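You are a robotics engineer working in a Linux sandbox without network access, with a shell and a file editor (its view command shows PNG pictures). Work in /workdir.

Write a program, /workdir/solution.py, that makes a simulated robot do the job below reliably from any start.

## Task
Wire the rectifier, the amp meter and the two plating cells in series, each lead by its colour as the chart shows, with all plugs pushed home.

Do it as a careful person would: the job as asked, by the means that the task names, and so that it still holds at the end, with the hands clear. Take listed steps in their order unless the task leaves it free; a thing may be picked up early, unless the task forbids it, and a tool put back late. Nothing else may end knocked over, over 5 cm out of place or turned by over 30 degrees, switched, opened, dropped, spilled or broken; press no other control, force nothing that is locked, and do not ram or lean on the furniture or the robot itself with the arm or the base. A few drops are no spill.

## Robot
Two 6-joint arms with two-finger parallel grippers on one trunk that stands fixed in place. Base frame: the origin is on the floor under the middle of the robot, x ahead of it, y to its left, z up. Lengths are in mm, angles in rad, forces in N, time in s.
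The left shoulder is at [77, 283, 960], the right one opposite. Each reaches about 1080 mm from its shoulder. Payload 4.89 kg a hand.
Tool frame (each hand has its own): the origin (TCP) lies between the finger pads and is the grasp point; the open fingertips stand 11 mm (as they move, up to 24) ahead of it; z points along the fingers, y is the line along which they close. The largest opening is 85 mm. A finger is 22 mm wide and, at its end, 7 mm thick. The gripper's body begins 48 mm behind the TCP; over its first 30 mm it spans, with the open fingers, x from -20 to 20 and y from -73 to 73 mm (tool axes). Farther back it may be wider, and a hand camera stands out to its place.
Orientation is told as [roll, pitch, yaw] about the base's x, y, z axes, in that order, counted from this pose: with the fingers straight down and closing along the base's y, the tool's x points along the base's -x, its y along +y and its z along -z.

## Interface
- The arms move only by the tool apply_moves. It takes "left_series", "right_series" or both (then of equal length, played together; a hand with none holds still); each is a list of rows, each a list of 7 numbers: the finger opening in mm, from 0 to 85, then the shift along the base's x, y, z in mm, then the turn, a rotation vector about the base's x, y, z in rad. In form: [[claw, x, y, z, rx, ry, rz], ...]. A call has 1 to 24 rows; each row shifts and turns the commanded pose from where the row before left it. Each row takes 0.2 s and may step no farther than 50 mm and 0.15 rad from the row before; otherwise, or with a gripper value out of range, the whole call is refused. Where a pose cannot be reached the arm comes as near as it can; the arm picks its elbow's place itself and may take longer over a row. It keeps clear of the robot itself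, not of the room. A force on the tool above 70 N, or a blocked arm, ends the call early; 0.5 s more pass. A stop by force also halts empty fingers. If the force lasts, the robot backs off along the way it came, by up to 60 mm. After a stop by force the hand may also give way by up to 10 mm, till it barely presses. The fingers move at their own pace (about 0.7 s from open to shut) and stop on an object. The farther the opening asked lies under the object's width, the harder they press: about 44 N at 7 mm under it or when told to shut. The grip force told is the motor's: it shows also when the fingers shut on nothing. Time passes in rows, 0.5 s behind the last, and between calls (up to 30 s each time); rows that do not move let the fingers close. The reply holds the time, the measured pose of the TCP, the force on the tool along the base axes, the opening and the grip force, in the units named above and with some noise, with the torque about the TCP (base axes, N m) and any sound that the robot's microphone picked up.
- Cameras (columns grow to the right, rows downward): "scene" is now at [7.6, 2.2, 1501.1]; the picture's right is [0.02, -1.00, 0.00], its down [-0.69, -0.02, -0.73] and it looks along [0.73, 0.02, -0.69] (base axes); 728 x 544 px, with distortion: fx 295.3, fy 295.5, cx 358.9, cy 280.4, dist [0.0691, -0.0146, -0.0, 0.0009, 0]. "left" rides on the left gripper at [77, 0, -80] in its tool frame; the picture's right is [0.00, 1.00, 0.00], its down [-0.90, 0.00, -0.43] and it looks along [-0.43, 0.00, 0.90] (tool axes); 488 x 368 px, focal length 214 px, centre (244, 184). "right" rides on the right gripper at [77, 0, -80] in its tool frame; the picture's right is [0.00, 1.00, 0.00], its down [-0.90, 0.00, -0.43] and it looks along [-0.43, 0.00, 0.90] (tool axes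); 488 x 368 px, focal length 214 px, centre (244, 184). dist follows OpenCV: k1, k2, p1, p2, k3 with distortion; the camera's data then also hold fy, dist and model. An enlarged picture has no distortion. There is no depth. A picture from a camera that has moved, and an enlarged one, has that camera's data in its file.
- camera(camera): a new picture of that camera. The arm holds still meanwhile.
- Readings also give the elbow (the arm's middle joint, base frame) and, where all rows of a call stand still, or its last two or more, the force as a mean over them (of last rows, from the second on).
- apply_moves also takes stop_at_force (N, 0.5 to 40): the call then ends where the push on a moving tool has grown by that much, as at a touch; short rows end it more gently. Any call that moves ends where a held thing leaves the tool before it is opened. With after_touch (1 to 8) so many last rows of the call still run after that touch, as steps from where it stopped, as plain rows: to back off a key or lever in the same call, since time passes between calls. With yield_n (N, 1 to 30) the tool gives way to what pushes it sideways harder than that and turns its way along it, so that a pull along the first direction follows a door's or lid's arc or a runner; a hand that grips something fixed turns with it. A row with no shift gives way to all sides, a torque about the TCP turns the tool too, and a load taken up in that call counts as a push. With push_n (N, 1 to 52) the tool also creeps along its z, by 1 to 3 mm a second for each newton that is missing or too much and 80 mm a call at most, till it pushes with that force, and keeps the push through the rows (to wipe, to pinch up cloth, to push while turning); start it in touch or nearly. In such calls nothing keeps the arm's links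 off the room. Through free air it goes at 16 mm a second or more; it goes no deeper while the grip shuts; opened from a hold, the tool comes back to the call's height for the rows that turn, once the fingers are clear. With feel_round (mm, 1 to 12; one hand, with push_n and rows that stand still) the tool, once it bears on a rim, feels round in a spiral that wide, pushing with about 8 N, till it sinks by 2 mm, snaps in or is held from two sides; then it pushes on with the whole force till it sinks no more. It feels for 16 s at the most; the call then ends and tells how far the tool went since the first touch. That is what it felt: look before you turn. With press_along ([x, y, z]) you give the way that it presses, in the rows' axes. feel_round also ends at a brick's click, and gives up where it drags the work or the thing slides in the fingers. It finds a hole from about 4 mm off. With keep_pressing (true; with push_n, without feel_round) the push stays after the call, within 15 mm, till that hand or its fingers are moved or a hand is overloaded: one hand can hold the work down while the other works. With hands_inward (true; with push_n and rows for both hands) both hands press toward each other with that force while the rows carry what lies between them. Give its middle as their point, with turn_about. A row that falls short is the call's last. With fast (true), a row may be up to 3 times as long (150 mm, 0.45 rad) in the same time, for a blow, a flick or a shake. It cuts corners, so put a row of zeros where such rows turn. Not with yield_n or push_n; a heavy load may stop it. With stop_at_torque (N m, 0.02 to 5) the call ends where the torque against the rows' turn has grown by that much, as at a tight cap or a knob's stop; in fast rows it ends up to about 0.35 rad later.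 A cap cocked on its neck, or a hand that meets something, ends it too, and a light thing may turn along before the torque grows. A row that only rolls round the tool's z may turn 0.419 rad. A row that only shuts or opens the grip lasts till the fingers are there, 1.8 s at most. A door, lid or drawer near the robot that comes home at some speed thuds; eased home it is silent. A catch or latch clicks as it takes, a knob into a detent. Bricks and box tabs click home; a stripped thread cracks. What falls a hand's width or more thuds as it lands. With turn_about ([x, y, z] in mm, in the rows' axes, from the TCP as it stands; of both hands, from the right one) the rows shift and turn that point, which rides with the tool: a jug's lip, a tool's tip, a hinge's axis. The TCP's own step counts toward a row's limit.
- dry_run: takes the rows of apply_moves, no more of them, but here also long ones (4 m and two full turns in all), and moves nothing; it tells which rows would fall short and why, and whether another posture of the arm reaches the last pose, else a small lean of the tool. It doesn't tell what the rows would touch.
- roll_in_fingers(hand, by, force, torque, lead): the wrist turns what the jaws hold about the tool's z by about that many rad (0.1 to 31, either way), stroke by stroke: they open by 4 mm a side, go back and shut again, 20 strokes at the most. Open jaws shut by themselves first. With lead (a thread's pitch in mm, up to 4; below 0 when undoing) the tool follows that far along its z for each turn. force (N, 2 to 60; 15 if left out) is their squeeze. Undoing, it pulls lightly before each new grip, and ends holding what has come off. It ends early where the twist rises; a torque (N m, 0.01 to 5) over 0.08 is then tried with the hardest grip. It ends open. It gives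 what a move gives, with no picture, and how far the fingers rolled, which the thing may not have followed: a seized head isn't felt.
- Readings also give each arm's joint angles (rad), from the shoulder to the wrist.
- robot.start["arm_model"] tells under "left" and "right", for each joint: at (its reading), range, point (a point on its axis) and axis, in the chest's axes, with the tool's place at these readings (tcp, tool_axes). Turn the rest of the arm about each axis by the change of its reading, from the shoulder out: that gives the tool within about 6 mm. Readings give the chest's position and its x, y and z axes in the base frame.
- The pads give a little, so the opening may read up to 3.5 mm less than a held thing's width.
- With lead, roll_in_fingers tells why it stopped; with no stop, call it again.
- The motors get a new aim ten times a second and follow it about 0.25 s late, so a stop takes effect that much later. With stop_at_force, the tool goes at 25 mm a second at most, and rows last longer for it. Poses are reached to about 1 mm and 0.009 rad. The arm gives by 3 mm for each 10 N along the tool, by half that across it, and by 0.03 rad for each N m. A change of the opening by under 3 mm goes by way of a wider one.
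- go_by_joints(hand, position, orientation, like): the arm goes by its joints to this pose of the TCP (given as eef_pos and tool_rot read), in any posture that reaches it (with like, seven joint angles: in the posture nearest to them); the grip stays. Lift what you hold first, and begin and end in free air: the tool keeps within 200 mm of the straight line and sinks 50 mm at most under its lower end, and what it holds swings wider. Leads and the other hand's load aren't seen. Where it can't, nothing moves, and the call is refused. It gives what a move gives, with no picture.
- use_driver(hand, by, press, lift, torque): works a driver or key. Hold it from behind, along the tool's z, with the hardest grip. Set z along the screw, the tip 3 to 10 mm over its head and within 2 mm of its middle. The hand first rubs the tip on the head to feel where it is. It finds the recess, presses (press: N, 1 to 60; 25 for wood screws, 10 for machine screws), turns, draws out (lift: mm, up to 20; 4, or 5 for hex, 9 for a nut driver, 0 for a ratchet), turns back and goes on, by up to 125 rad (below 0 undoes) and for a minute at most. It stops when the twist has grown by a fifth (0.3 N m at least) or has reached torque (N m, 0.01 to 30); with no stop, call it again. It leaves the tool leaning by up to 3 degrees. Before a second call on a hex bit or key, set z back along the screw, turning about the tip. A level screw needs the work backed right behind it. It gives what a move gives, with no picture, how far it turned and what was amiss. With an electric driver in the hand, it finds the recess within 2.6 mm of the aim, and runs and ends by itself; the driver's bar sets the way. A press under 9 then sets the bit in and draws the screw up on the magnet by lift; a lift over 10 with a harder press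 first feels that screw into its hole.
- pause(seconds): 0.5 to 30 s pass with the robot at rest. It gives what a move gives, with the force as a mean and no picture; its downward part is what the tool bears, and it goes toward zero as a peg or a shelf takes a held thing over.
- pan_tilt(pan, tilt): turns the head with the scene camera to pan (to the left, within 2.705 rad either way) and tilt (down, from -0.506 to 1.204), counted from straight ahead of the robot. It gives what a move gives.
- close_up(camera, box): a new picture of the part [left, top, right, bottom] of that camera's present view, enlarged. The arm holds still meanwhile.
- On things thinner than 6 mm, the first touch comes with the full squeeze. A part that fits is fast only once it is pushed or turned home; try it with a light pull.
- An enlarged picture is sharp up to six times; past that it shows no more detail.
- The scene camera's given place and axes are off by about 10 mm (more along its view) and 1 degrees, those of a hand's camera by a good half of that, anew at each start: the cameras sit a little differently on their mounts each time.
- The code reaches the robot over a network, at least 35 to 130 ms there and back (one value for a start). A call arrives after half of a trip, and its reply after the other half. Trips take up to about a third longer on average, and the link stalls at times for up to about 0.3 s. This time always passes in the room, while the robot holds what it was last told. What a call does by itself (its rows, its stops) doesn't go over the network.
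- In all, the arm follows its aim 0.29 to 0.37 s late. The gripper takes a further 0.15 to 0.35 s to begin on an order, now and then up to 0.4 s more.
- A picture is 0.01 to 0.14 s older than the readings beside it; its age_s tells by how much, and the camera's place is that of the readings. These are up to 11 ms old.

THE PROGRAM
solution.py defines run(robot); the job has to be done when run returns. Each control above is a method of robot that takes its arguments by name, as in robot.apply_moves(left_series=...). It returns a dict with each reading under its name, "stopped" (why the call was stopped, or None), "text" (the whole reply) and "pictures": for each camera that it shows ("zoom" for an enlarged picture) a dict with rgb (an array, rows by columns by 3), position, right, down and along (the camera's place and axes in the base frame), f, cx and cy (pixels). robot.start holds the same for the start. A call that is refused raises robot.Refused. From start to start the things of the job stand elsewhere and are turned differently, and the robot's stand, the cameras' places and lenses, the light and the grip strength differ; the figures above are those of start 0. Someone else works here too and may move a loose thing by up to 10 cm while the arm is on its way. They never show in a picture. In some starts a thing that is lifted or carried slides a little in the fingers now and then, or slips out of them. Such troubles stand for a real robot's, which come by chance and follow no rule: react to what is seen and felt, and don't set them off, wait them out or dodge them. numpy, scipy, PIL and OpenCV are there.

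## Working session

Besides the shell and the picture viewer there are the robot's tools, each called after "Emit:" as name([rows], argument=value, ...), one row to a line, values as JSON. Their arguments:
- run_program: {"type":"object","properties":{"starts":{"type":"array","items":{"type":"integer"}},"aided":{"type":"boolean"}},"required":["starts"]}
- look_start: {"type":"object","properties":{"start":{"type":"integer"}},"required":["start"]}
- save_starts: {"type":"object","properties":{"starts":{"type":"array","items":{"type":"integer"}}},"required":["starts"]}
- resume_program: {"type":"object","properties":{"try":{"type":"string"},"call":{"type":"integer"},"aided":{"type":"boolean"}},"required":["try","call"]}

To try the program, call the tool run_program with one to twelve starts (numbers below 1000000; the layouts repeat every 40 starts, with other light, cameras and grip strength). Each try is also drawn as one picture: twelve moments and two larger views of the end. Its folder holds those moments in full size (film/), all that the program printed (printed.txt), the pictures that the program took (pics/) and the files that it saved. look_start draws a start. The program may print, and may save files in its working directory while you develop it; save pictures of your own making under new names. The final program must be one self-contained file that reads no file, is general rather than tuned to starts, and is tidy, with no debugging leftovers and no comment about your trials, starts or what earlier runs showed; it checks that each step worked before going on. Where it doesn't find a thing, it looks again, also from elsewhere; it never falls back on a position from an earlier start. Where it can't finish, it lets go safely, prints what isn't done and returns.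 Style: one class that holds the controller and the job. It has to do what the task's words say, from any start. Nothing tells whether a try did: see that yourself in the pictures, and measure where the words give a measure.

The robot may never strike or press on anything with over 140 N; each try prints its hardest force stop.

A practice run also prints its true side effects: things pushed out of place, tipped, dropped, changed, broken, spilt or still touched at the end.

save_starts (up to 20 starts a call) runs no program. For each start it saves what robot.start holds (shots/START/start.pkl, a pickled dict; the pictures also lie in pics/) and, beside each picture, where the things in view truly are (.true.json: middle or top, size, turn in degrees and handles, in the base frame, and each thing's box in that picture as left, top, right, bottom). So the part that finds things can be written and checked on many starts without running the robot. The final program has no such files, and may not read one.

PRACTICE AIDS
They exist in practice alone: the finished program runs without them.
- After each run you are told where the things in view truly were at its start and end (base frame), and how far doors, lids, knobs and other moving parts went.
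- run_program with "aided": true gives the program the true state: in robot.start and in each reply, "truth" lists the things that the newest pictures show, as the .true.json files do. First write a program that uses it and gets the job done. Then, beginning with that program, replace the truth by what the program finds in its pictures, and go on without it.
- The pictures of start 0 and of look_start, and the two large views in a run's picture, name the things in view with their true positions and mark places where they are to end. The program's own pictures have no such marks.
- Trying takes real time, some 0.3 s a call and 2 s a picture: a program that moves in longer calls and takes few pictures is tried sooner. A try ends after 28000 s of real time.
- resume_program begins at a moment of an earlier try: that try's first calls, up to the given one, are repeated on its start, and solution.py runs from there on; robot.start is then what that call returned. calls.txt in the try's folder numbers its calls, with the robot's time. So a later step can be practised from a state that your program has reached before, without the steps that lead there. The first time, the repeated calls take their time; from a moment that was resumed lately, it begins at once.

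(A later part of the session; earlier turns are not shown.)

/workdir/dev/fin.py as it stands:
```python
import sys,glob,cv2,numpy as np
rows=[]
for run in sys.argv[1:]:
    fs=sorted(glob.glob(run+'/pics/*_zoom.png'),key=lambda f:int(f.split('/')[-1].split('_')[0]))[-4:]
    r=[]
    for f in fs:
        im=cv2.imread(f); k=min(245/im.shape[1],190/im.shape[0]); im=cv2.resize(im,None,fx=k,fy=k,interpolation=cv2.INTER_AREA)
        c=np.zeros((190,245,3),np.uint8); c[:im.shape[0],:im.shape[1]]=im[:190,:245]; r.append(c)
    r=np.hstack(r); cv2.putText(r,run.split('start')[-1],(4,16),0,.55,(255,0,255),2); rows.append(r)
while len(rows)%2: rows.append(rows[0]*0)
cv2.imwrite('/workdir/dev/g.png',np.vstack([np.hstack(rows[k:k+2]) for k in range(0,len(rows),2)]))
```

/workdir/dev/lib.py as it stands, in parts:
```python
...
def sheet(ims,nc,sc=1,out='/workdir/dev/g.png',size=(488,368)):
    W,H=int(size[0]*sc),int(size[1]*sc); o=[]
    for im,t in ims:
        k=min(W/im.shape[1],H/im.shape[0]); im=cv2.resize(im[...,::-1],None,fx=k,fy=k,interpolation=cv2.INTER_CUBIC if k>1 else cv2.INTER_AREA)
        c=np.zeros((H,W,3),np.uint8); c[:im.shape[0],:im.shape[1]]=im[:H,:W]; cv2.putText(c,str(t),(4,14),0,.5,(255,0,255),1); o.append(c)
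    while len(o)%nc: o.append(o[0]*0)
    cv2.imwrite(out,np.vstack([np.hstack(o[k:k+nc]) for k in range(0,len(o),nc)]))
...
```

Emit:
run_program(starts=[4004,5000,5003,5006,5009,5013,5018,5019,5029,5033,5034,5038])

```text
start 4004: the program ran to its end; ended at 823 s after 493 calls; force stops 0; side effects: none; picture: runs/055_start4004/film.png
truly, at the start (base frame, mm): red lead middle [612.0, 161.0, 744.0]; red plug middle [687.0, 229.0, 746.0], turned -75.0 degrees; red plug middle [710.0, 137.0, 746.0], turned -77.0 degrees; yellow lead middle [629.0, 47.0, 743.0]; yellow plug middle [730.0, 54.0, 746.0], turned -114.0 degrees; yellow plug middle [691.0, -33.0, 746.0], turned -114.0 degrees; blue lead middle [665.0, -208.0, 743.0]; blue plug middle [718.0, -123.0, 746.0], turned -60.0 degrees; blue plug middle [766.0, -205.0, 746.0], turned -60.0 degrees; black lead middle [597.0, 34.0, 743.0]; black plug middle [753.0, 329.0, 746.0], turned -90.0 degrees; black plug middle [737.0, -270.0, 746.0], turned -92.0 degrees; rectifier middle [861.0, 211.0, 799.0], turned -90.0 degrees
truly, at the end (base frame, mm): red lead middle [720.0, 118.0, 768.0]; red plug middle [799.0, 179.0, 785.0], turned -90.0 degrees; red plug middle [812.0, 73.0, 785.0], turned -88.0 degrees; yellow lead middle [728.0, -36.0, 773.0]; yellow plug middle [814.0, 9.0, 785.0], turned -89.0 degrees; yellow plug middle [820.0, -77.0, 785.0], turned -92.0 degrees; blue lead middle [729.0, -198.0, 773.0]; blue plug middle [817.0, -141.0, 785.0], turned -93.0 degrees; blue plug middle [815.0, -253.0, 785.0], turned -85.0 degrees; black lead middle [688.0, -23.0, 755.0]; black plug middle [799.0, 243.0, 785.0], turned -91.0 degrees; black plug middle [820.0, -317.0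, 785.0], turned -85.0 degrees; nickel cell middle [879.0, -280.0, 801.0], turned -85.0 degrees
All plugs are home.

start 5000: the program ran to its end; ended at 867 s after 514 calls; force stops 0; side effects: none; picture: runs/055_start5000/film.png
truly, at the start (base frame, mm): red lead middle [675.0, 189.0, 743.0]; red plug middle [766.0, 234.0, 746.0], turned -92.0 degrees; red plug middle [763.0, 139.0, 746.0], turned -92.0 degrees; yellow lead middle [712.0, -37.0, 743.0]; yellow plug middle [774.0, 44.0, 746.0], turned -66.0 degrees; yellow plug middle [814.0, -43.0, 746.0], turned -66.0 degrees; blue lead middle [644.0, -181.0, 743.0]; blue plug middle [733.0, -134.0, 746.0], turned -90.0 degrees; blue plug middle [733.0, -229.0, 746.0], turned -90.0 degrees; black lead middle [641.0, 16.0, 742.0]; black plug middle [808.0, 306.0, 746.0], turned -94.0 degrees; black plug middle [768.0, -293.0, 746.0], turned -94.0 degrees
truly, at the end (base frame, mm): red lead middle [774.0, 167.0, 774.0]; red plug middle [868.0, 228.0, 785.0], turned -82.0 degrees; red plug middle [854.0, 120.0, 785.0], turned -81.0 degrees; yellow lead middle [779.0, 4.0, 773.0]; yellow plug middle [864.0, 57.0, 785.0], turned -81.0 degrees; yellow plug middle [870.0, -33.0, 785.0], turned -88.0 degrees; blue lead middle [776.0, -146.0, 773.0]; blue plug middle [872.0, -97.0, 785.0], turned -89.0 degrees; blue plug middle [854.0, -198.0, 785.0], turned -83.0 degrees; black lead middle [688.0, 13.0, 752.0]; black plug middle [859.0, 291.0, 785.0], turned -82.0 degrees; black plug middle [861.0, -261.0, 785.0], turned -84.0 degrees
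All plugs are home.

start 5003: the program ran to its end; ended at 865 s after 496 calls; force stops 0; side effects: none; picture: runs/055_start5003/film.png
truly, at the start (base frame, mm): red lead middle [569.0, 114.0, 743.0]; red plug middle [666.0, 144.0, 746.0], turned -101.0 degrees; red plug middle [648.0, 51.0, 746.0], turned -101.0 degrees; yellow lead middle [586.0, -109.0, 743.0]; yellow plug middle [648.0, -34.0, 746.0], turned -72.0 degrees; yellow plug middle [693.0, -125.0, 746.0], turned -73.0 degrees; blue lead middle [567.0, -101.0, 746.0]; blue plug middle [669.0, -76.0, 746.0], turned -100.0 degrees; blue plug middle [640.0, -165.0, 746.0], turned -102.0 degrees; black lead middle [465.0, -60.0, 642.0]; black plug middle [559.0, 223.0, 747.0], turned -63.0 degrees; black plug middle [574.0, -333.0, 747.0], turned -113.0 degrees; nickel cell middle [807.0, -340.0, 801.0], turned -94.0 degrees; copper cell middle [825.0, -164.0, 801.0], turned -91.0 degrees; amp meter middle [832.0, 6.0, 794.0], turned -88.0 degrees; rectifier middle [816.0, 173.0, 799.0], turned -85.0 degrees
truly, at the end (base frame, mm): red lead middle [677.0, 79.0, 773.0]; red plug middle [757.0, 136.0, 785.0], turned -85.0 degrees; red plug middle [773.0, 38.0, 785.0], turned -89.0 degrees; yellow lead middle [682.0, -75.0, 775.0]; yellow plug middle [773.0, -26.0, 785.0], turned -91.0 degrees; yellow plug middle [768.0, -130.0, 785.0], turned -92.0 degrees; blue lead middle [671.0, -240.0, 773.0]; blue plug middle [765.0, -194.0, 785.0], turned -92.0 degrees; blue plug middle [751.0, -302.0, 785.0], turned -95.0 degrees; black lead middle [578.0, -98.0, 755.0]; black plug middle [751.0, 199.0, 785.0], turned -85.0 degrees; black plug middle [745.0, -366.0, 785.0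], turned -116.0 degrees; nickel cell middle [810.0, -340.0, 801.0], turned -95.0 degrees; carbon pad middle [790.0, 595.0, 744.0], turned -90.0 degrees
All plugs are home.

start 5006: the program ran to its end; ended at 834 s after 472 calls; force stops 0; side effects: none; picture: runs/055_start5006/film.png
truly, at the start (base frame, mm): red lead middle [610.0, 212.0, 743.0]; red plug middle [694.0, 268.0, 746.0], turned -84.0 degrees; red plug middle [704.0, 173.0, 746.0], turned -84.0 degrees; yellow lead middle [536.0, 63.0, 743.0]; yellow plug middle [631.0, 99.0, 746.0], turned -97.0 degrees; yellow plug middle [619.0, 4.0, 746.0], turned -97.0 degrees; blue lead middle [618.0, -193.0, 743.0]; blue plug middle [719.0, -184.0, 746.0], turned -113.0 degrees; blue plug middle [682.0, -272.0, 746.0], turned -113.0 degrees; black lead middle [491.0, -67.0, 688.0]; black plug middle [625.0, 222.0, 748.0], turned -76.0 degrees; black plug middle [621.0, -363.0, 748.0], turned -108.0 degrees; rectifier middle [826.0, 175.0, 799.0], turned -85.0 degrees; copper cell middle [830.0, -162.0, 801.0], turned -92.0 degrees; nickel cell middle [809.0, -318.0, 801.0], turned -94.0 degrees
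truly, at the end (base frame, mm): red lead middle [674.0, 80.0, 769.0]; red plug middle [767.0, 138.0, 785.0], turned -85.0 degrees; red plug middle [753.0, 28.0, 785.0], turned -83.0 degrees; yellow lead middle [678.0, -87.0, 773.0]; yellow plug middle [761.0, -36.0, 785.0], turned -83.0 degrees; yellow plug middle [772.0, -127.0, 785.0], turned -92.0 degrees; blue lead middle [675.0, -228.0, 774.0]; blue plug middle [770.0, -191.0, 785.0], turned -92.0 degrees; blue plug middle [756.0, -281.0, 785.0], turned -95.0 degrees; black lead middle [572.0, -77.0, 760.0]; black plug middle [762.0, 202.0, 785.0], turned -169.0 degrees; black plug middle [751.0, -345.0, 785.0], turned -101.0 degrees; nickel cell middle [816.0, -318.0, 801.0], turned -95.0 degrees; carbon pad middle [790.0, 595.0, 744.0], turned -90.0 degrees
All plugs are home.

start 5009: the program ran to its end; ended at 831 s after 471 calls; force stops 0; side effects: none; picture: runs/055_start5009/film.png
truly, at the start (base frame, mm): red lead middle [691.0, 174.0, 743.0]; red plug middle [780.0, 222.0, 746.0], turned -89.0 degrees; red plug middle [781.0, 127.0, 746.0], turned -89.0 degrees; yellow lead middle [676.0, 1.0, 743.0]; yellow plug middle [778.0, 8.0, 746.0], turned -115.0 degrees; yellow plug middle [738.0, -79.0, 746.0], turned -115.0 degrees; blue lead middle [704.0, -170.0, 743.0]; blue plug middle [792.0, -120.0, 746.0], turned -88.0 degrees; blue plug middle [795.0, -215.0, 746.0], turned -88.0 degrees; black lead middle [632.0, 2.0, 742.0]; black plug middle [747.0, 316.0, 746.0], turned -84.0 degrees; black plug middle [808.0, -281.0, 746.0], turned -84.0 degrees; rectifier middle [935.0, 215.0, 799.0], turned -90.0 degrees; carbon pad middle [890.0, 645.0, 744.0], turned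 -90.0 degrees; nickel cell middle [918.0, -290.0, 801.0], turned -102.0 degrees; copper cell middle [909.0, -115.0, 801.0], turned -91.0 degrees
truly, at the end (base frame, mm): red lead middle [772.0, 136.0, 772.0]; red plug middle [873.0, 183.0, 785.0], turned -90.0 degrees; red plug middle [844.0, 73.0, 785.0], turned -89.0 degrees; yellow lead middle [765.0, -40.0, 773.0]; yellow plug middle [845.0, 9.0, 785.0], turned -90.0 degrees; yellow plug middle [861.0, -82.0, 785.0], turned -91.0 degrees; blue lead middle [776.0, -190.0, 774.0]; blue plug middle [860.0, -145.0, 785.0], turned -92.0 degrees; blue plug middle [868.0, -246.0, 785.0], turned -101.0 degrees; black lead middle [692.0, -15.0, 752.0]; black plug middle [873.0, 247.0, 785.0], turned -90.0 degrees; black plug middle [855.0, -309.0, 785.0], turned -102.0 degrees
All plugs are home.

start 5013: the program ran to its end; ended at 864 s after 499 calls; force stops 0; side effects: none; picture: runs/055_start5013/film.png
truly, at the start (base frame, mm): red lead middle [658.0, 154.0, 743.0]; red plug middle [757.0, 171.0, 746.0], turned -108.0 degrees; red plug middle [727.0, 80.0, 746.0], turned -108.0 degrees; yellow lead middle [585.0, -27.0, 743.0]; yellow plug middle [674.0, 23.0, 746.0], turned -89.0 degrees; yellow plug middle [676.0, -73.0, 746.0], turned -89.0 degrees; blue lead middle [588.0, -177.0, 743.0]; blue plug middle [675.0, -127.0, 746.0], turned -88.0 degrees; blue plug middle [679.0, -222.0, 746.0], turned -88.0 degrees; black lead middle [544.0, 29.0, 691.0]; black plug middle [679.0, 318.0, 748.0], turned -76.0 degrees; black plug middle [677.0, -268.0, 748.0], turned -108.0 degrees; nickel cell middle [873.0, -273.0, 801.0], turned -87.0 degrees; copper cell middle [885.0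, -113.0, 801.0], turned -90.0 degrees; rectifier middle [859.0, 205.0, 799.0], turned -92.0 degrees
truly, at the end (base frame, mm): red lead middle [715.0, 125.0, 773.0]; red plug middle [797.0, 176.0, 785.0], turned -92.0 degrees; red plug middle [809.0, 72.0, 785.0], turned -95.0 degrees; yellow lead middle [726.0, -39.0, 772.0]; yellow plug middle [804.0, 8.0, 785.0], turned -95.0 degrees; yellow plug middle [823.0, -81.0, 785.0], turned -90.0 degrees; blue lead middle [734.0, -193.0, 774.0]; blue plug middle [823.0, -145.0, 785.0], turned -90.0 degrees; blue plug middle [822.0, -241.0, 785.0], turned -89.0 degrees; black lead middle [654.0, -48.0, 753.0]; black plug middle [800.0, 240.0, 785.0], turned -92.0 degrees; black plug middle [823.0, -305.0, 785.0], turned -90.0 degrees
All plugs are home.

start 5018: the program ran to its end; ended at 950 s after 540 calls; force stops 0; side effects: none; picture: runs/055_start5018/film.png
truly, at the start (base frame, mm): red lead middle [687.0, 193.0, 745.0]; red plug middle [786.0, 216.0, 746.0], turned -105.0 degrees; red plug middle [761.0, 124.0, 746.0], turned -105.0 degrees; yellow lead middle [696.0, -68.0, 744.0]; yellow plug middle [744.0, 22.0, 746.0], turned -55.0 degrees; yellow plug middle [797.0, -57.0, 746.0], turned -57.0 degrees; blue lead middle [654.0, -191.0, 744.0]; blue plug middle [755.0, -185.0, 746.0], turned -114.0 degrees; blue plug middle [716.0, -272.0, 746.0], turned -113.0 degrees; black lead middle [717.0, 62.0, 743.0]; black plug middle [905.0, 338.0, 746.0], turned -98.0 degrees; black plug middle [817.0, -256.0, 746.0], turned -99.0 degrees
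truly, at the end (base frame, mm): red lead middle [782.0, 132.0, 774.0]; red plug middle [866.0, 190.0, 785.0], turned -92.0 degrees; red plug middle [873.0, 77.0, 785.0], turned -90.0 degrees; yellow lead middle [784.0, -39.0, 764.0]; yellow plug middle [873.0, 13.0, 785.0], turned -90.0 degrees; yellow plug middle [865.0, -81.0, 785.0], turned -85.0 degrees; blue lead middle [783.0, -195.0, 770.0]; blue plug middle [871.0, -145.0, 785.0], turned -86.0 degrees; blue plug middle [870.0, -253.0, 785.0], turned -88.0 degrees; black lead middle [740.0, 11.0, 753.0]; black plug middle [867.0, 255.0, 785.0], turned -92.0 degrees; black plug middle [872.0, -316.0, 785.0], turned -89.0 degrees
black lead at the nickel cell: the plug is not where it was seen
All plugs are home.

start 5019: the program ran to its end; ended at 926 s after 546 calls; force stops 0; side effects: none; picture: runs/055_start5019/film.png
truly, at the start (base frame, mm): red lead middle [608.0, 143.0, 745.0]; red plug middle [669.0, 225.0, 746.0], turned -65.0 degrees; red plug middle [708.0, 138.0, 746.0], turned -64.0 degrees; yellow lead middle [595.0, 46.0, 744.0]; yellow plug middle [689.0, 75.0, 747.0], turned -106.0 degrees; yellow plug middle [677.0, -18.0, 746.0], turned -98.0 degrees; blue lead middle [572.0, -172.0, 743.0]; blue plug middle [649.0, -106.0, 746.0], turned -77.0 degrees; blue plug middle [670.0, -199.0, 746.0], turned -77.0 degrees; black lead middle [481.0, 41.0, 672.0]; black plug middle [566.0, 351.0, 748.0], turned -64.0 degrees; black plug middle [634.0, -228.0, 748.0], turned -102.0 degrees; rectifier middle [835.0, 265.0, 799.0], turned -90.0 degrees
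truly, at the end (base frame, mm): red lead middle [685.0, 179.0, 772.0]; red plug middle [773.0, 233.0, 785.0], turned -90.0 degrees; red plug middle [773.0, 125.0, 785.0], turned -89.0 degrees; yellow lead middle [685.0, 13.0, 770.0]; yellow plug middle [772.0, 62.0, 785.0], turned -90.0 degrees; yellow plug middle [772.0, -36.0, 785.0], turned -89.0 degrees; blue lead middle [676.0, -139.0, 773.0]; blue plug middle [773.0, -100.0, 785.0], turned -89.0 degrees; blue plug middle [755.0, -190.0, 785.0], turned -93.0 degrees; black lead middle [590.0, 14.0, 755.0]; black plug middle [773.0, 297.0, 785.0], turned -90.0 degrees; black plug middle [752.0, -254.0, 785.0], turned -97.0 degrees; rectifier middle [835.0, 265.0, 799.0], turned -90.0 degrees; nickel cell middle [816.0, -225.0, 801.0], turned -93.0 degrees
All plugs are home.

start 5029: the program ran to its end; ended at 962 s after 569 calls; force stops 0; side effects: none; picture: runs/055_start5029/film.png
truly, at the start (base frame, mm): red lead middle [512.0, 379.0, 743.0]; red plug middle [609.0, 405.0, 746.0], turned -103.0 degrees; red plug middle [590.0, 312.0, 746.0], turned -105.0 degrees; yellow lead middle [520.0, 66.0, 743.0]; yellow plug middle [594.0, 136.0, 746.0], turned -75.0 degrees; yellow plug middle [619.0, 43.0, 746.0], turned -75.0 degrees; blue lead middle [571.0, -37.0, 743.0]; blue plug middle [665.0, 1.0, 746.0], turned -95.0 degrees; blue plug middle [656.0, -93.0, 746.0], turned -95.0 degrees; black lead middle [463.0, 53.0, 743.0]; black plug middle [606.0, 354.0, 746.0], turned -94.0 degrees; black plug middle [606.0, -251.0, 746.0], turned -91.0 degrees; rectifier middle [765.0, 312.0, 799.0], turned -83.0 degrees; nickel cell middle [759.0, -167.0, 801.0], turned -86.0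 degrees; amp meter middle [781.0, 151.0, 794.0], turned -90.0 degrees; copper cell middle [785.0, -13.0, 801.0], turned -90.0 degrees
truly, at the end (base frame, mm): red lead middle [628.0, 221.0, 767.0]; red plug middle [707.0, 274.0, 785.0], turned -84.0 degrees; red plug middle [723.0, 184.0, 785.0], turned -91.0 degrees; yellow lead middle [634.0, 69.0, 774.0]; yellow plug middle [722.0, 120.0, 785.0], turned -91.0 degrees; yellow plug middle [723.0, 19.0, 785.0], turned -90.0 degrees; blue lead middle [624.0, -89.0, 772.0]; blue plug middle [723.0, -45.0, 785.0], turned -90.0 degrees; blue plug middle [701.0, -140.0, 785.0], turned -85.0 degrees; black lead middle [530.0, 56.0, 752.0]; black plug middle [700.0, 338.0, 785.0], turned -85.0 degrees; black plug middle [706.0, -204.0, 785.0], turned -86.0 degrees; rectifier middle [765.0, 312.0, 799.0], turned -84.0 degrees; nickel cell middle [765.0, -167.0, 801.0], turned -85.0 degrees; amp meter middle [785.0, 151.0, 794.0], turned -91.0 degrees
All plugs are home.

start 5033: the program ran to its end; ended at 860 s after 478 calls; force stops 0; side effects: none; picture: runs/055_start5033/film.png
truly, at the start (base frame, mm): red lead middle [608.0, 148.0, 743.0]; red plug middle [672.0, 226.0, 746.0], turned -68.0 degrees; red plug middle [708.0, 138.0, 746.0], turned -68.0 degrees; yellow lead middle [541.0, 27.0, 744.0]; yellow plug middle [644.0, 20.0, 746.0], turned -123.0 degrees; yellow plug middle [591.0, -60.0, 746.0], turned -123.0 degrees; blue lead middle [554.0, -247.0, 744.0]; blue plug middle [610.0, -162.0, 746.0], turned -60.0 degrees; blue plug middle [655.0, -246.0, 746.0], turned -61.0 degrees; black lead middle [529.0, -26.0, 743.0]; black plug middle [642.0, 290.0, 746.0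], turned -83.0 degrees; black plug middle [711.0, -306.0, 746.0], turned -83.0 degrees; rectifier middle [816.0, 218.0, 799.0], turned -94.0 degrees; amp meter middle [835.0, 45.0, 794.0], turned -90.0 degrees
truly, at the end (base frame, mm): red lead middle [676.0, 130.0, 772.0]; red plug middle [752.0, 191.0, 785.0], turned -94.0 degrees; red plug middle [773.0, 77.0, 785.0], turned -90.0 degrees; yellow lead middle [685.0, -34.0, 772.0]; yellow plug middle [773.0, 13.0, 785.0], turned -90.0 degrees; yellow plug middle [773.0, -81.0, 785.0], turned -90.0 degrees; blue lead middle [682.0, -193.0, 773.0]; blue plug middle [773.0, -145.0, 785.0], turned -90.0 degrees; blue plug middle [767.0, -246.0, 785.0], turned -90.0 degrees; black lead middle [691.0, -49.0, 764.0]; black plug middle [757.0, 255.0, 785.0], turned -94.0 degrees; black plug middle [767.0, -310.0, 785.0], turned -90.0 degrees; nickel cell middle [829.0, -278.0, 801.0], turned -90.0 degrees; rectifier middle [816.0, 218.0, 799.0], turned -94.0 degrees; carbon pad middle [790.0, 645.0, 744.0], turned -90.0 degrees
All plugs are home.

start 5034: the program ran to its end; ended at 883 s after 509 calls; force stops 0; side effects: none; picture: runs/055_start5034/film.png
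truly, at the start (base frame, mm): red lead middle [607.0, 70.0, 743.0]; red plug middle [694.0, 122.0, 746.0], turned -87.0 degrees; red plug middle [698.0, 27.0, 746.0], turned -87.0 degrees; yellow lead middle [616.0, -182.0, 743.0]; yellow plug middle [677.0, -100.0, 746.0], turned -65.0 degrees; yellow plug middle [717.0, -188.0, 746.0], turned -65.0 degrees; blue lead middle [564.0, -285.0, 743.0]; blue plug middle [661.0, -255.0, 746.0], turned -100.0 degrees; blue plug middle [644.0, -348.0, 746.0], turned -100.0 degrees; black lead middle [537.0, -110.0, 682.0]; black plug middle [676.0, 176.0, 748.0], turned -75.0 degrees; black plug middle [656.0, -404.0, 748.0], turned -108.0 degrees; rectifier middle [873.0, 117.0, 799.0], turned -92.0 degrees; amp meter middle [863.0, -55.0, 794.0], turned -92.0 degrees
truly, at the end (base frame, mm): red lead middle [720.0, 33.0, 774.0]; red plug middle [810.0, 87.0, 785.0], turned -92.0 degrees; red plug middle [805.0, -25.0, 785.0], turned -89.0 degrees; yellow lead middle [723.0, -145.0, 773.0]; yellow plug middle [805.0, -89.0, 785.0], turned -90.0 degrees; yellow plug middle [817.0, -193.0, 785.0], turned -89.0 degrees; blue lead middle [727.0, -308.0, 773.0]; blue plug middle [818.0, -257.0, 785.0], turned -90.0 degrees; blue plug middle [812.0, -355.0, 785.0], turned -83.0 degrees; black lead middle [654.0, -147.0, 753.0]; black plug middle [812.0, 151.0, 785.0], turned -93.0 degrees; black plug middle [820.0, -419.0, 785.0], turned -85.0 degrees; nickel cell middle [877.0, -379.0, 801.0], turned -83.0 degrees; carbon pad middle [840.0, 545.0, 744.0], turned -90.0 degrees
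All plugs are home.

start 5038: the program ran to its end; ended at 858 s after 520 calls; force stops 0; side effects: none; picture: runs/055_start5038/film.png
truly, at the start (base frame, mm): red lead middle [643.0, 129.0, 743.0]; red plug middle [741.0, 156.0, 746.0], turned -103.0 degrees; red plug middle [720.0, 63.0, 746.0], turned -103.0 degrees; yellow lead middle [556.0, -35.0, 743.0]; yellow plug middle [652.0, 4.0, 746.0], turned -92.0 degrees; yellow plug middle [640.0, -90.0, 746.0], turned -97.0 degrees; blue lead middle [612.0, -138.0, 743.0]; blue plug middle [714.0, -104.0, 746.0], turned -105.0 degrees; blue plug middle [688.0, -196.0, 746.0], turned -105.0 degrees; black lead middle [562.0, -68.0, 736.0]; black plug middle [650.0, 252.0, 746.0], turned -78.0 degrees; black plug middle [762.0, -337.0, 746.0], turned -79.0 degrees
truly, at the end (base frame, mm): red lead middle [728.0, 66.0, 772.0]; red plug middle [816.0, 125.0, 785.0], turned -86.0 degrees; red plug middle [814.0, 16.0, 785.0], turned -83.0 degrees; yellow lead middle [736.0, -92.0, 764.0]; yellow plug middle [821.0, -47.0, 785.0], turned -84.0 degrees; yellow plug middle [823.0, -131.0, 785.0], turned -90.0 degrees; blue lead middle [733.0, -245.0, 773.0]; blue plug middle [823.0, -195.0, 785.0], turned -90.0 degrees; blue plug middle [819.0, -283.0, 785.0], turned -99.0 degrees; black lead middle [679.0, -91.0, 753.0]; black plug middle [811.0, 189.0, 785.0], turned -86.0 degrees; black plug middle [809.0, -347.0, 785.0], turned -99.0 degrees; nickel cell middle [875.0, -325.0, 801.0], turned -99.0 degrees
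All plugs are home.
```

```bash
cd /workdir && cmp solution.py dev/core_v10.py && echo "solution = v10" && python dev/fin.py runs/055_start* && ls runs/055_start5018/pics/*.png | xargs -n1 basename | sort -n | tr '\n' ' '
```

```text
solution = v10
000_left.png 000_right.png 000_scene.png 006_scene.png 007_zoom.png 010_left.png 013_left.png 015_left.png 018_left.png 021_left.png 026_right.png 029_right.png 031_right.png 034_right.png 037_right.png 041_zoom.png 042_zoom.png 048_right.png 050_right.png 064_right.png 067_zoom.png 109_right.png 111_zoom.png 114_zoom.png 118_left.png 120_left.png 134_left.png 136_zoom.png 170_left.png 172_zoom.png 174_zoom.png 179_left.png 181_left.png 194_left.png 196_zoom.png 228_left.png 230_zoom.png 232_zoom.png 237_left.png 239_left.png 251_left.png 253_zoom.png 281_left.png 283_zoom.png 285_zoom.png 290_right.png 292_right.png 304_right.png 306_zoom.png 341_right.png 343_zoom.png 345_zoom.png 348_right.png 350_right.png 362_right.png 364_zoom.png 396_right.png 398_zoom.png 400_zoom.png 403_right.png 408_right.png 410_zoom.png 412_zoom.png 413_zoom.png 418_left.png 420_left.png 445_left.png 447_zoom.png 450_zoom.png 451_zoom.png 455_left.png 457_left.png 470_left.png 472_zoom.png 500_left.png 502_zoom.png 504_zoom.png 505_zoom.png 508_right.png 510_zoom.png 512_right.png 516_right.png 522_right.png 534_right.png 536_zoom.png 568_right.png 570_zoom.png 575_left.png 577_zoom.png 579_left.png 581_zoom.png 585_right.png 587_zoom.png 590_right.png 592_zoom.png 
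```

View /workdir/dev/g.png

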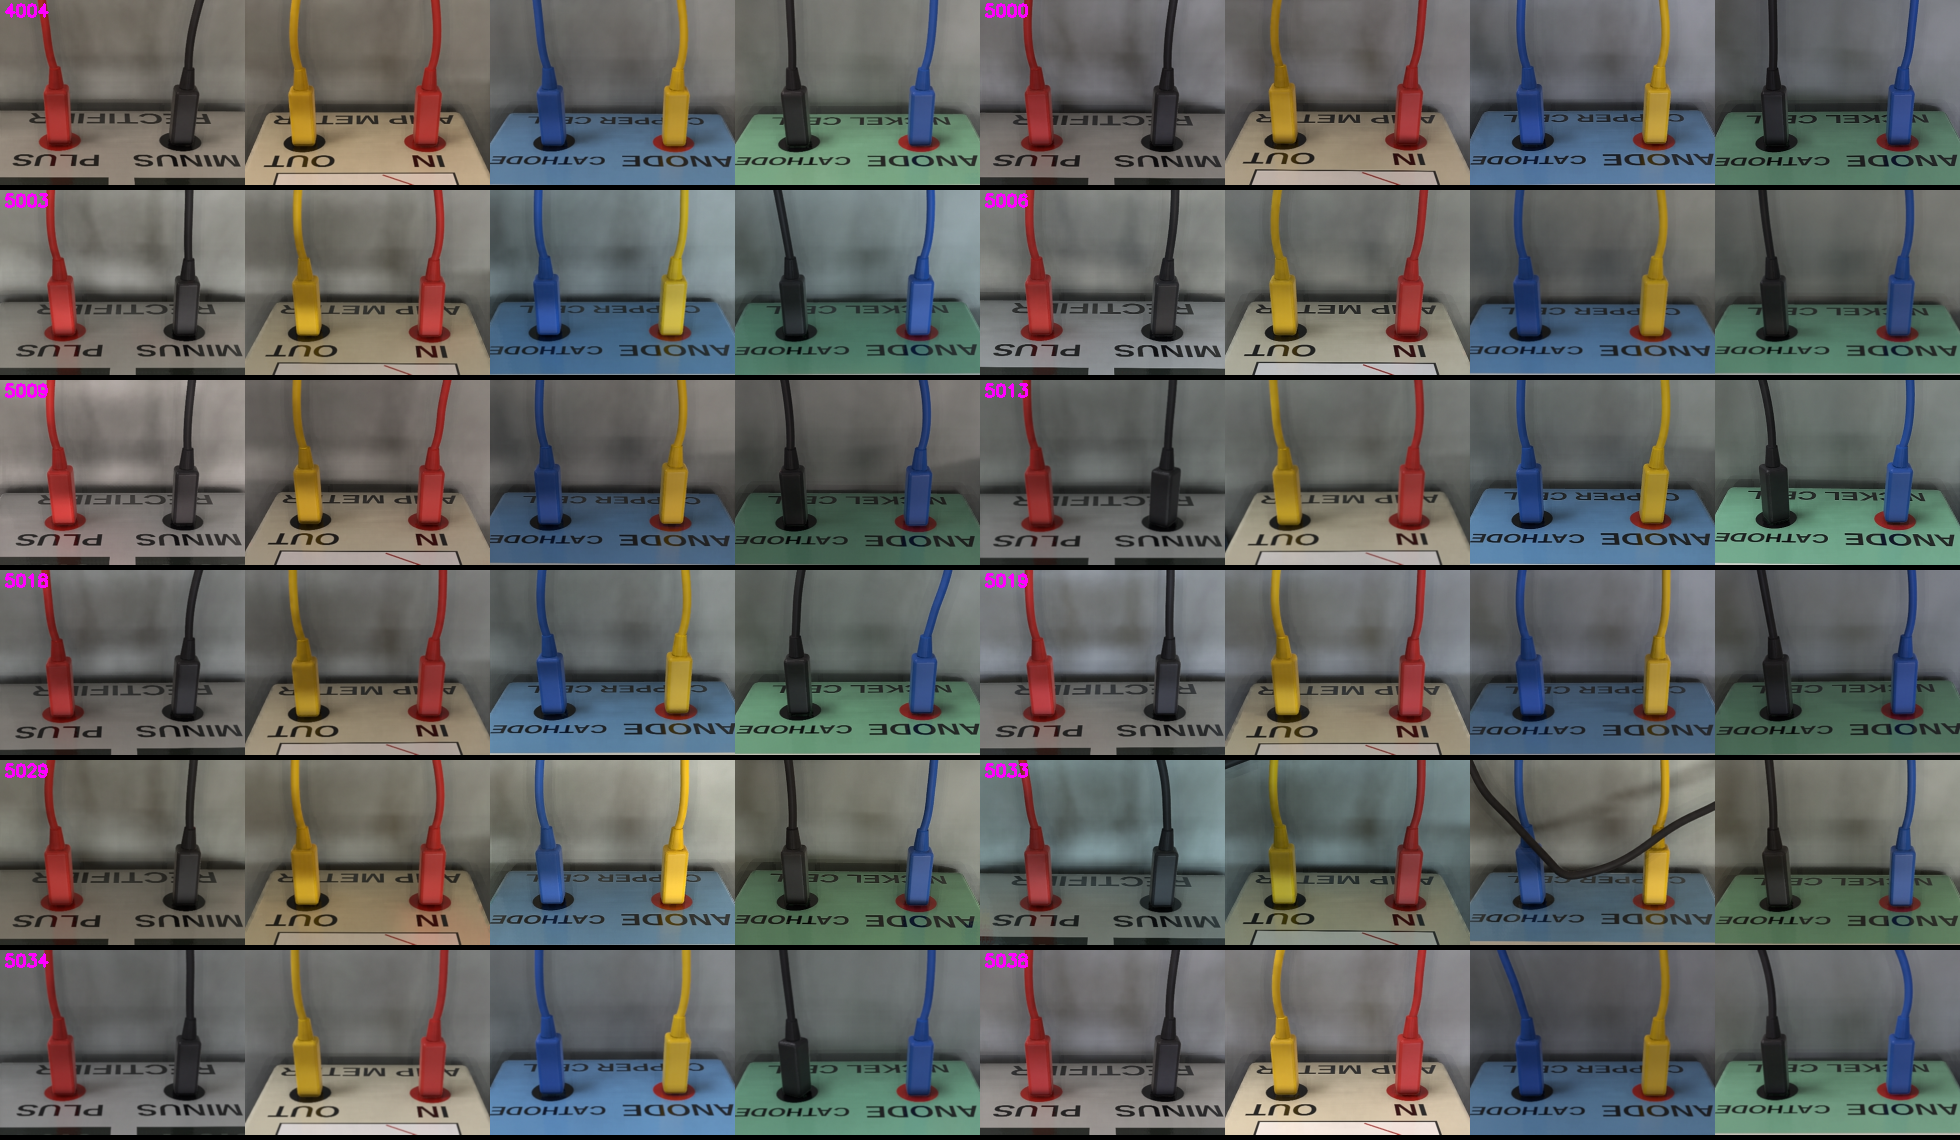

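```bash
cd /workdir/dev && python - <<'E'
import cv2
from lib import sheet
r='../runs/055_start5018/pics/'
sheet([(cv2.imread(r+n+'.png')[...,::-1],n) for n in ('400_zoom','403_right','412_zoom','504_zoom','512_right','516_right')],3,1.3,out='/workdir/dev/m5018.png')
E
```

```text
(no output)
```

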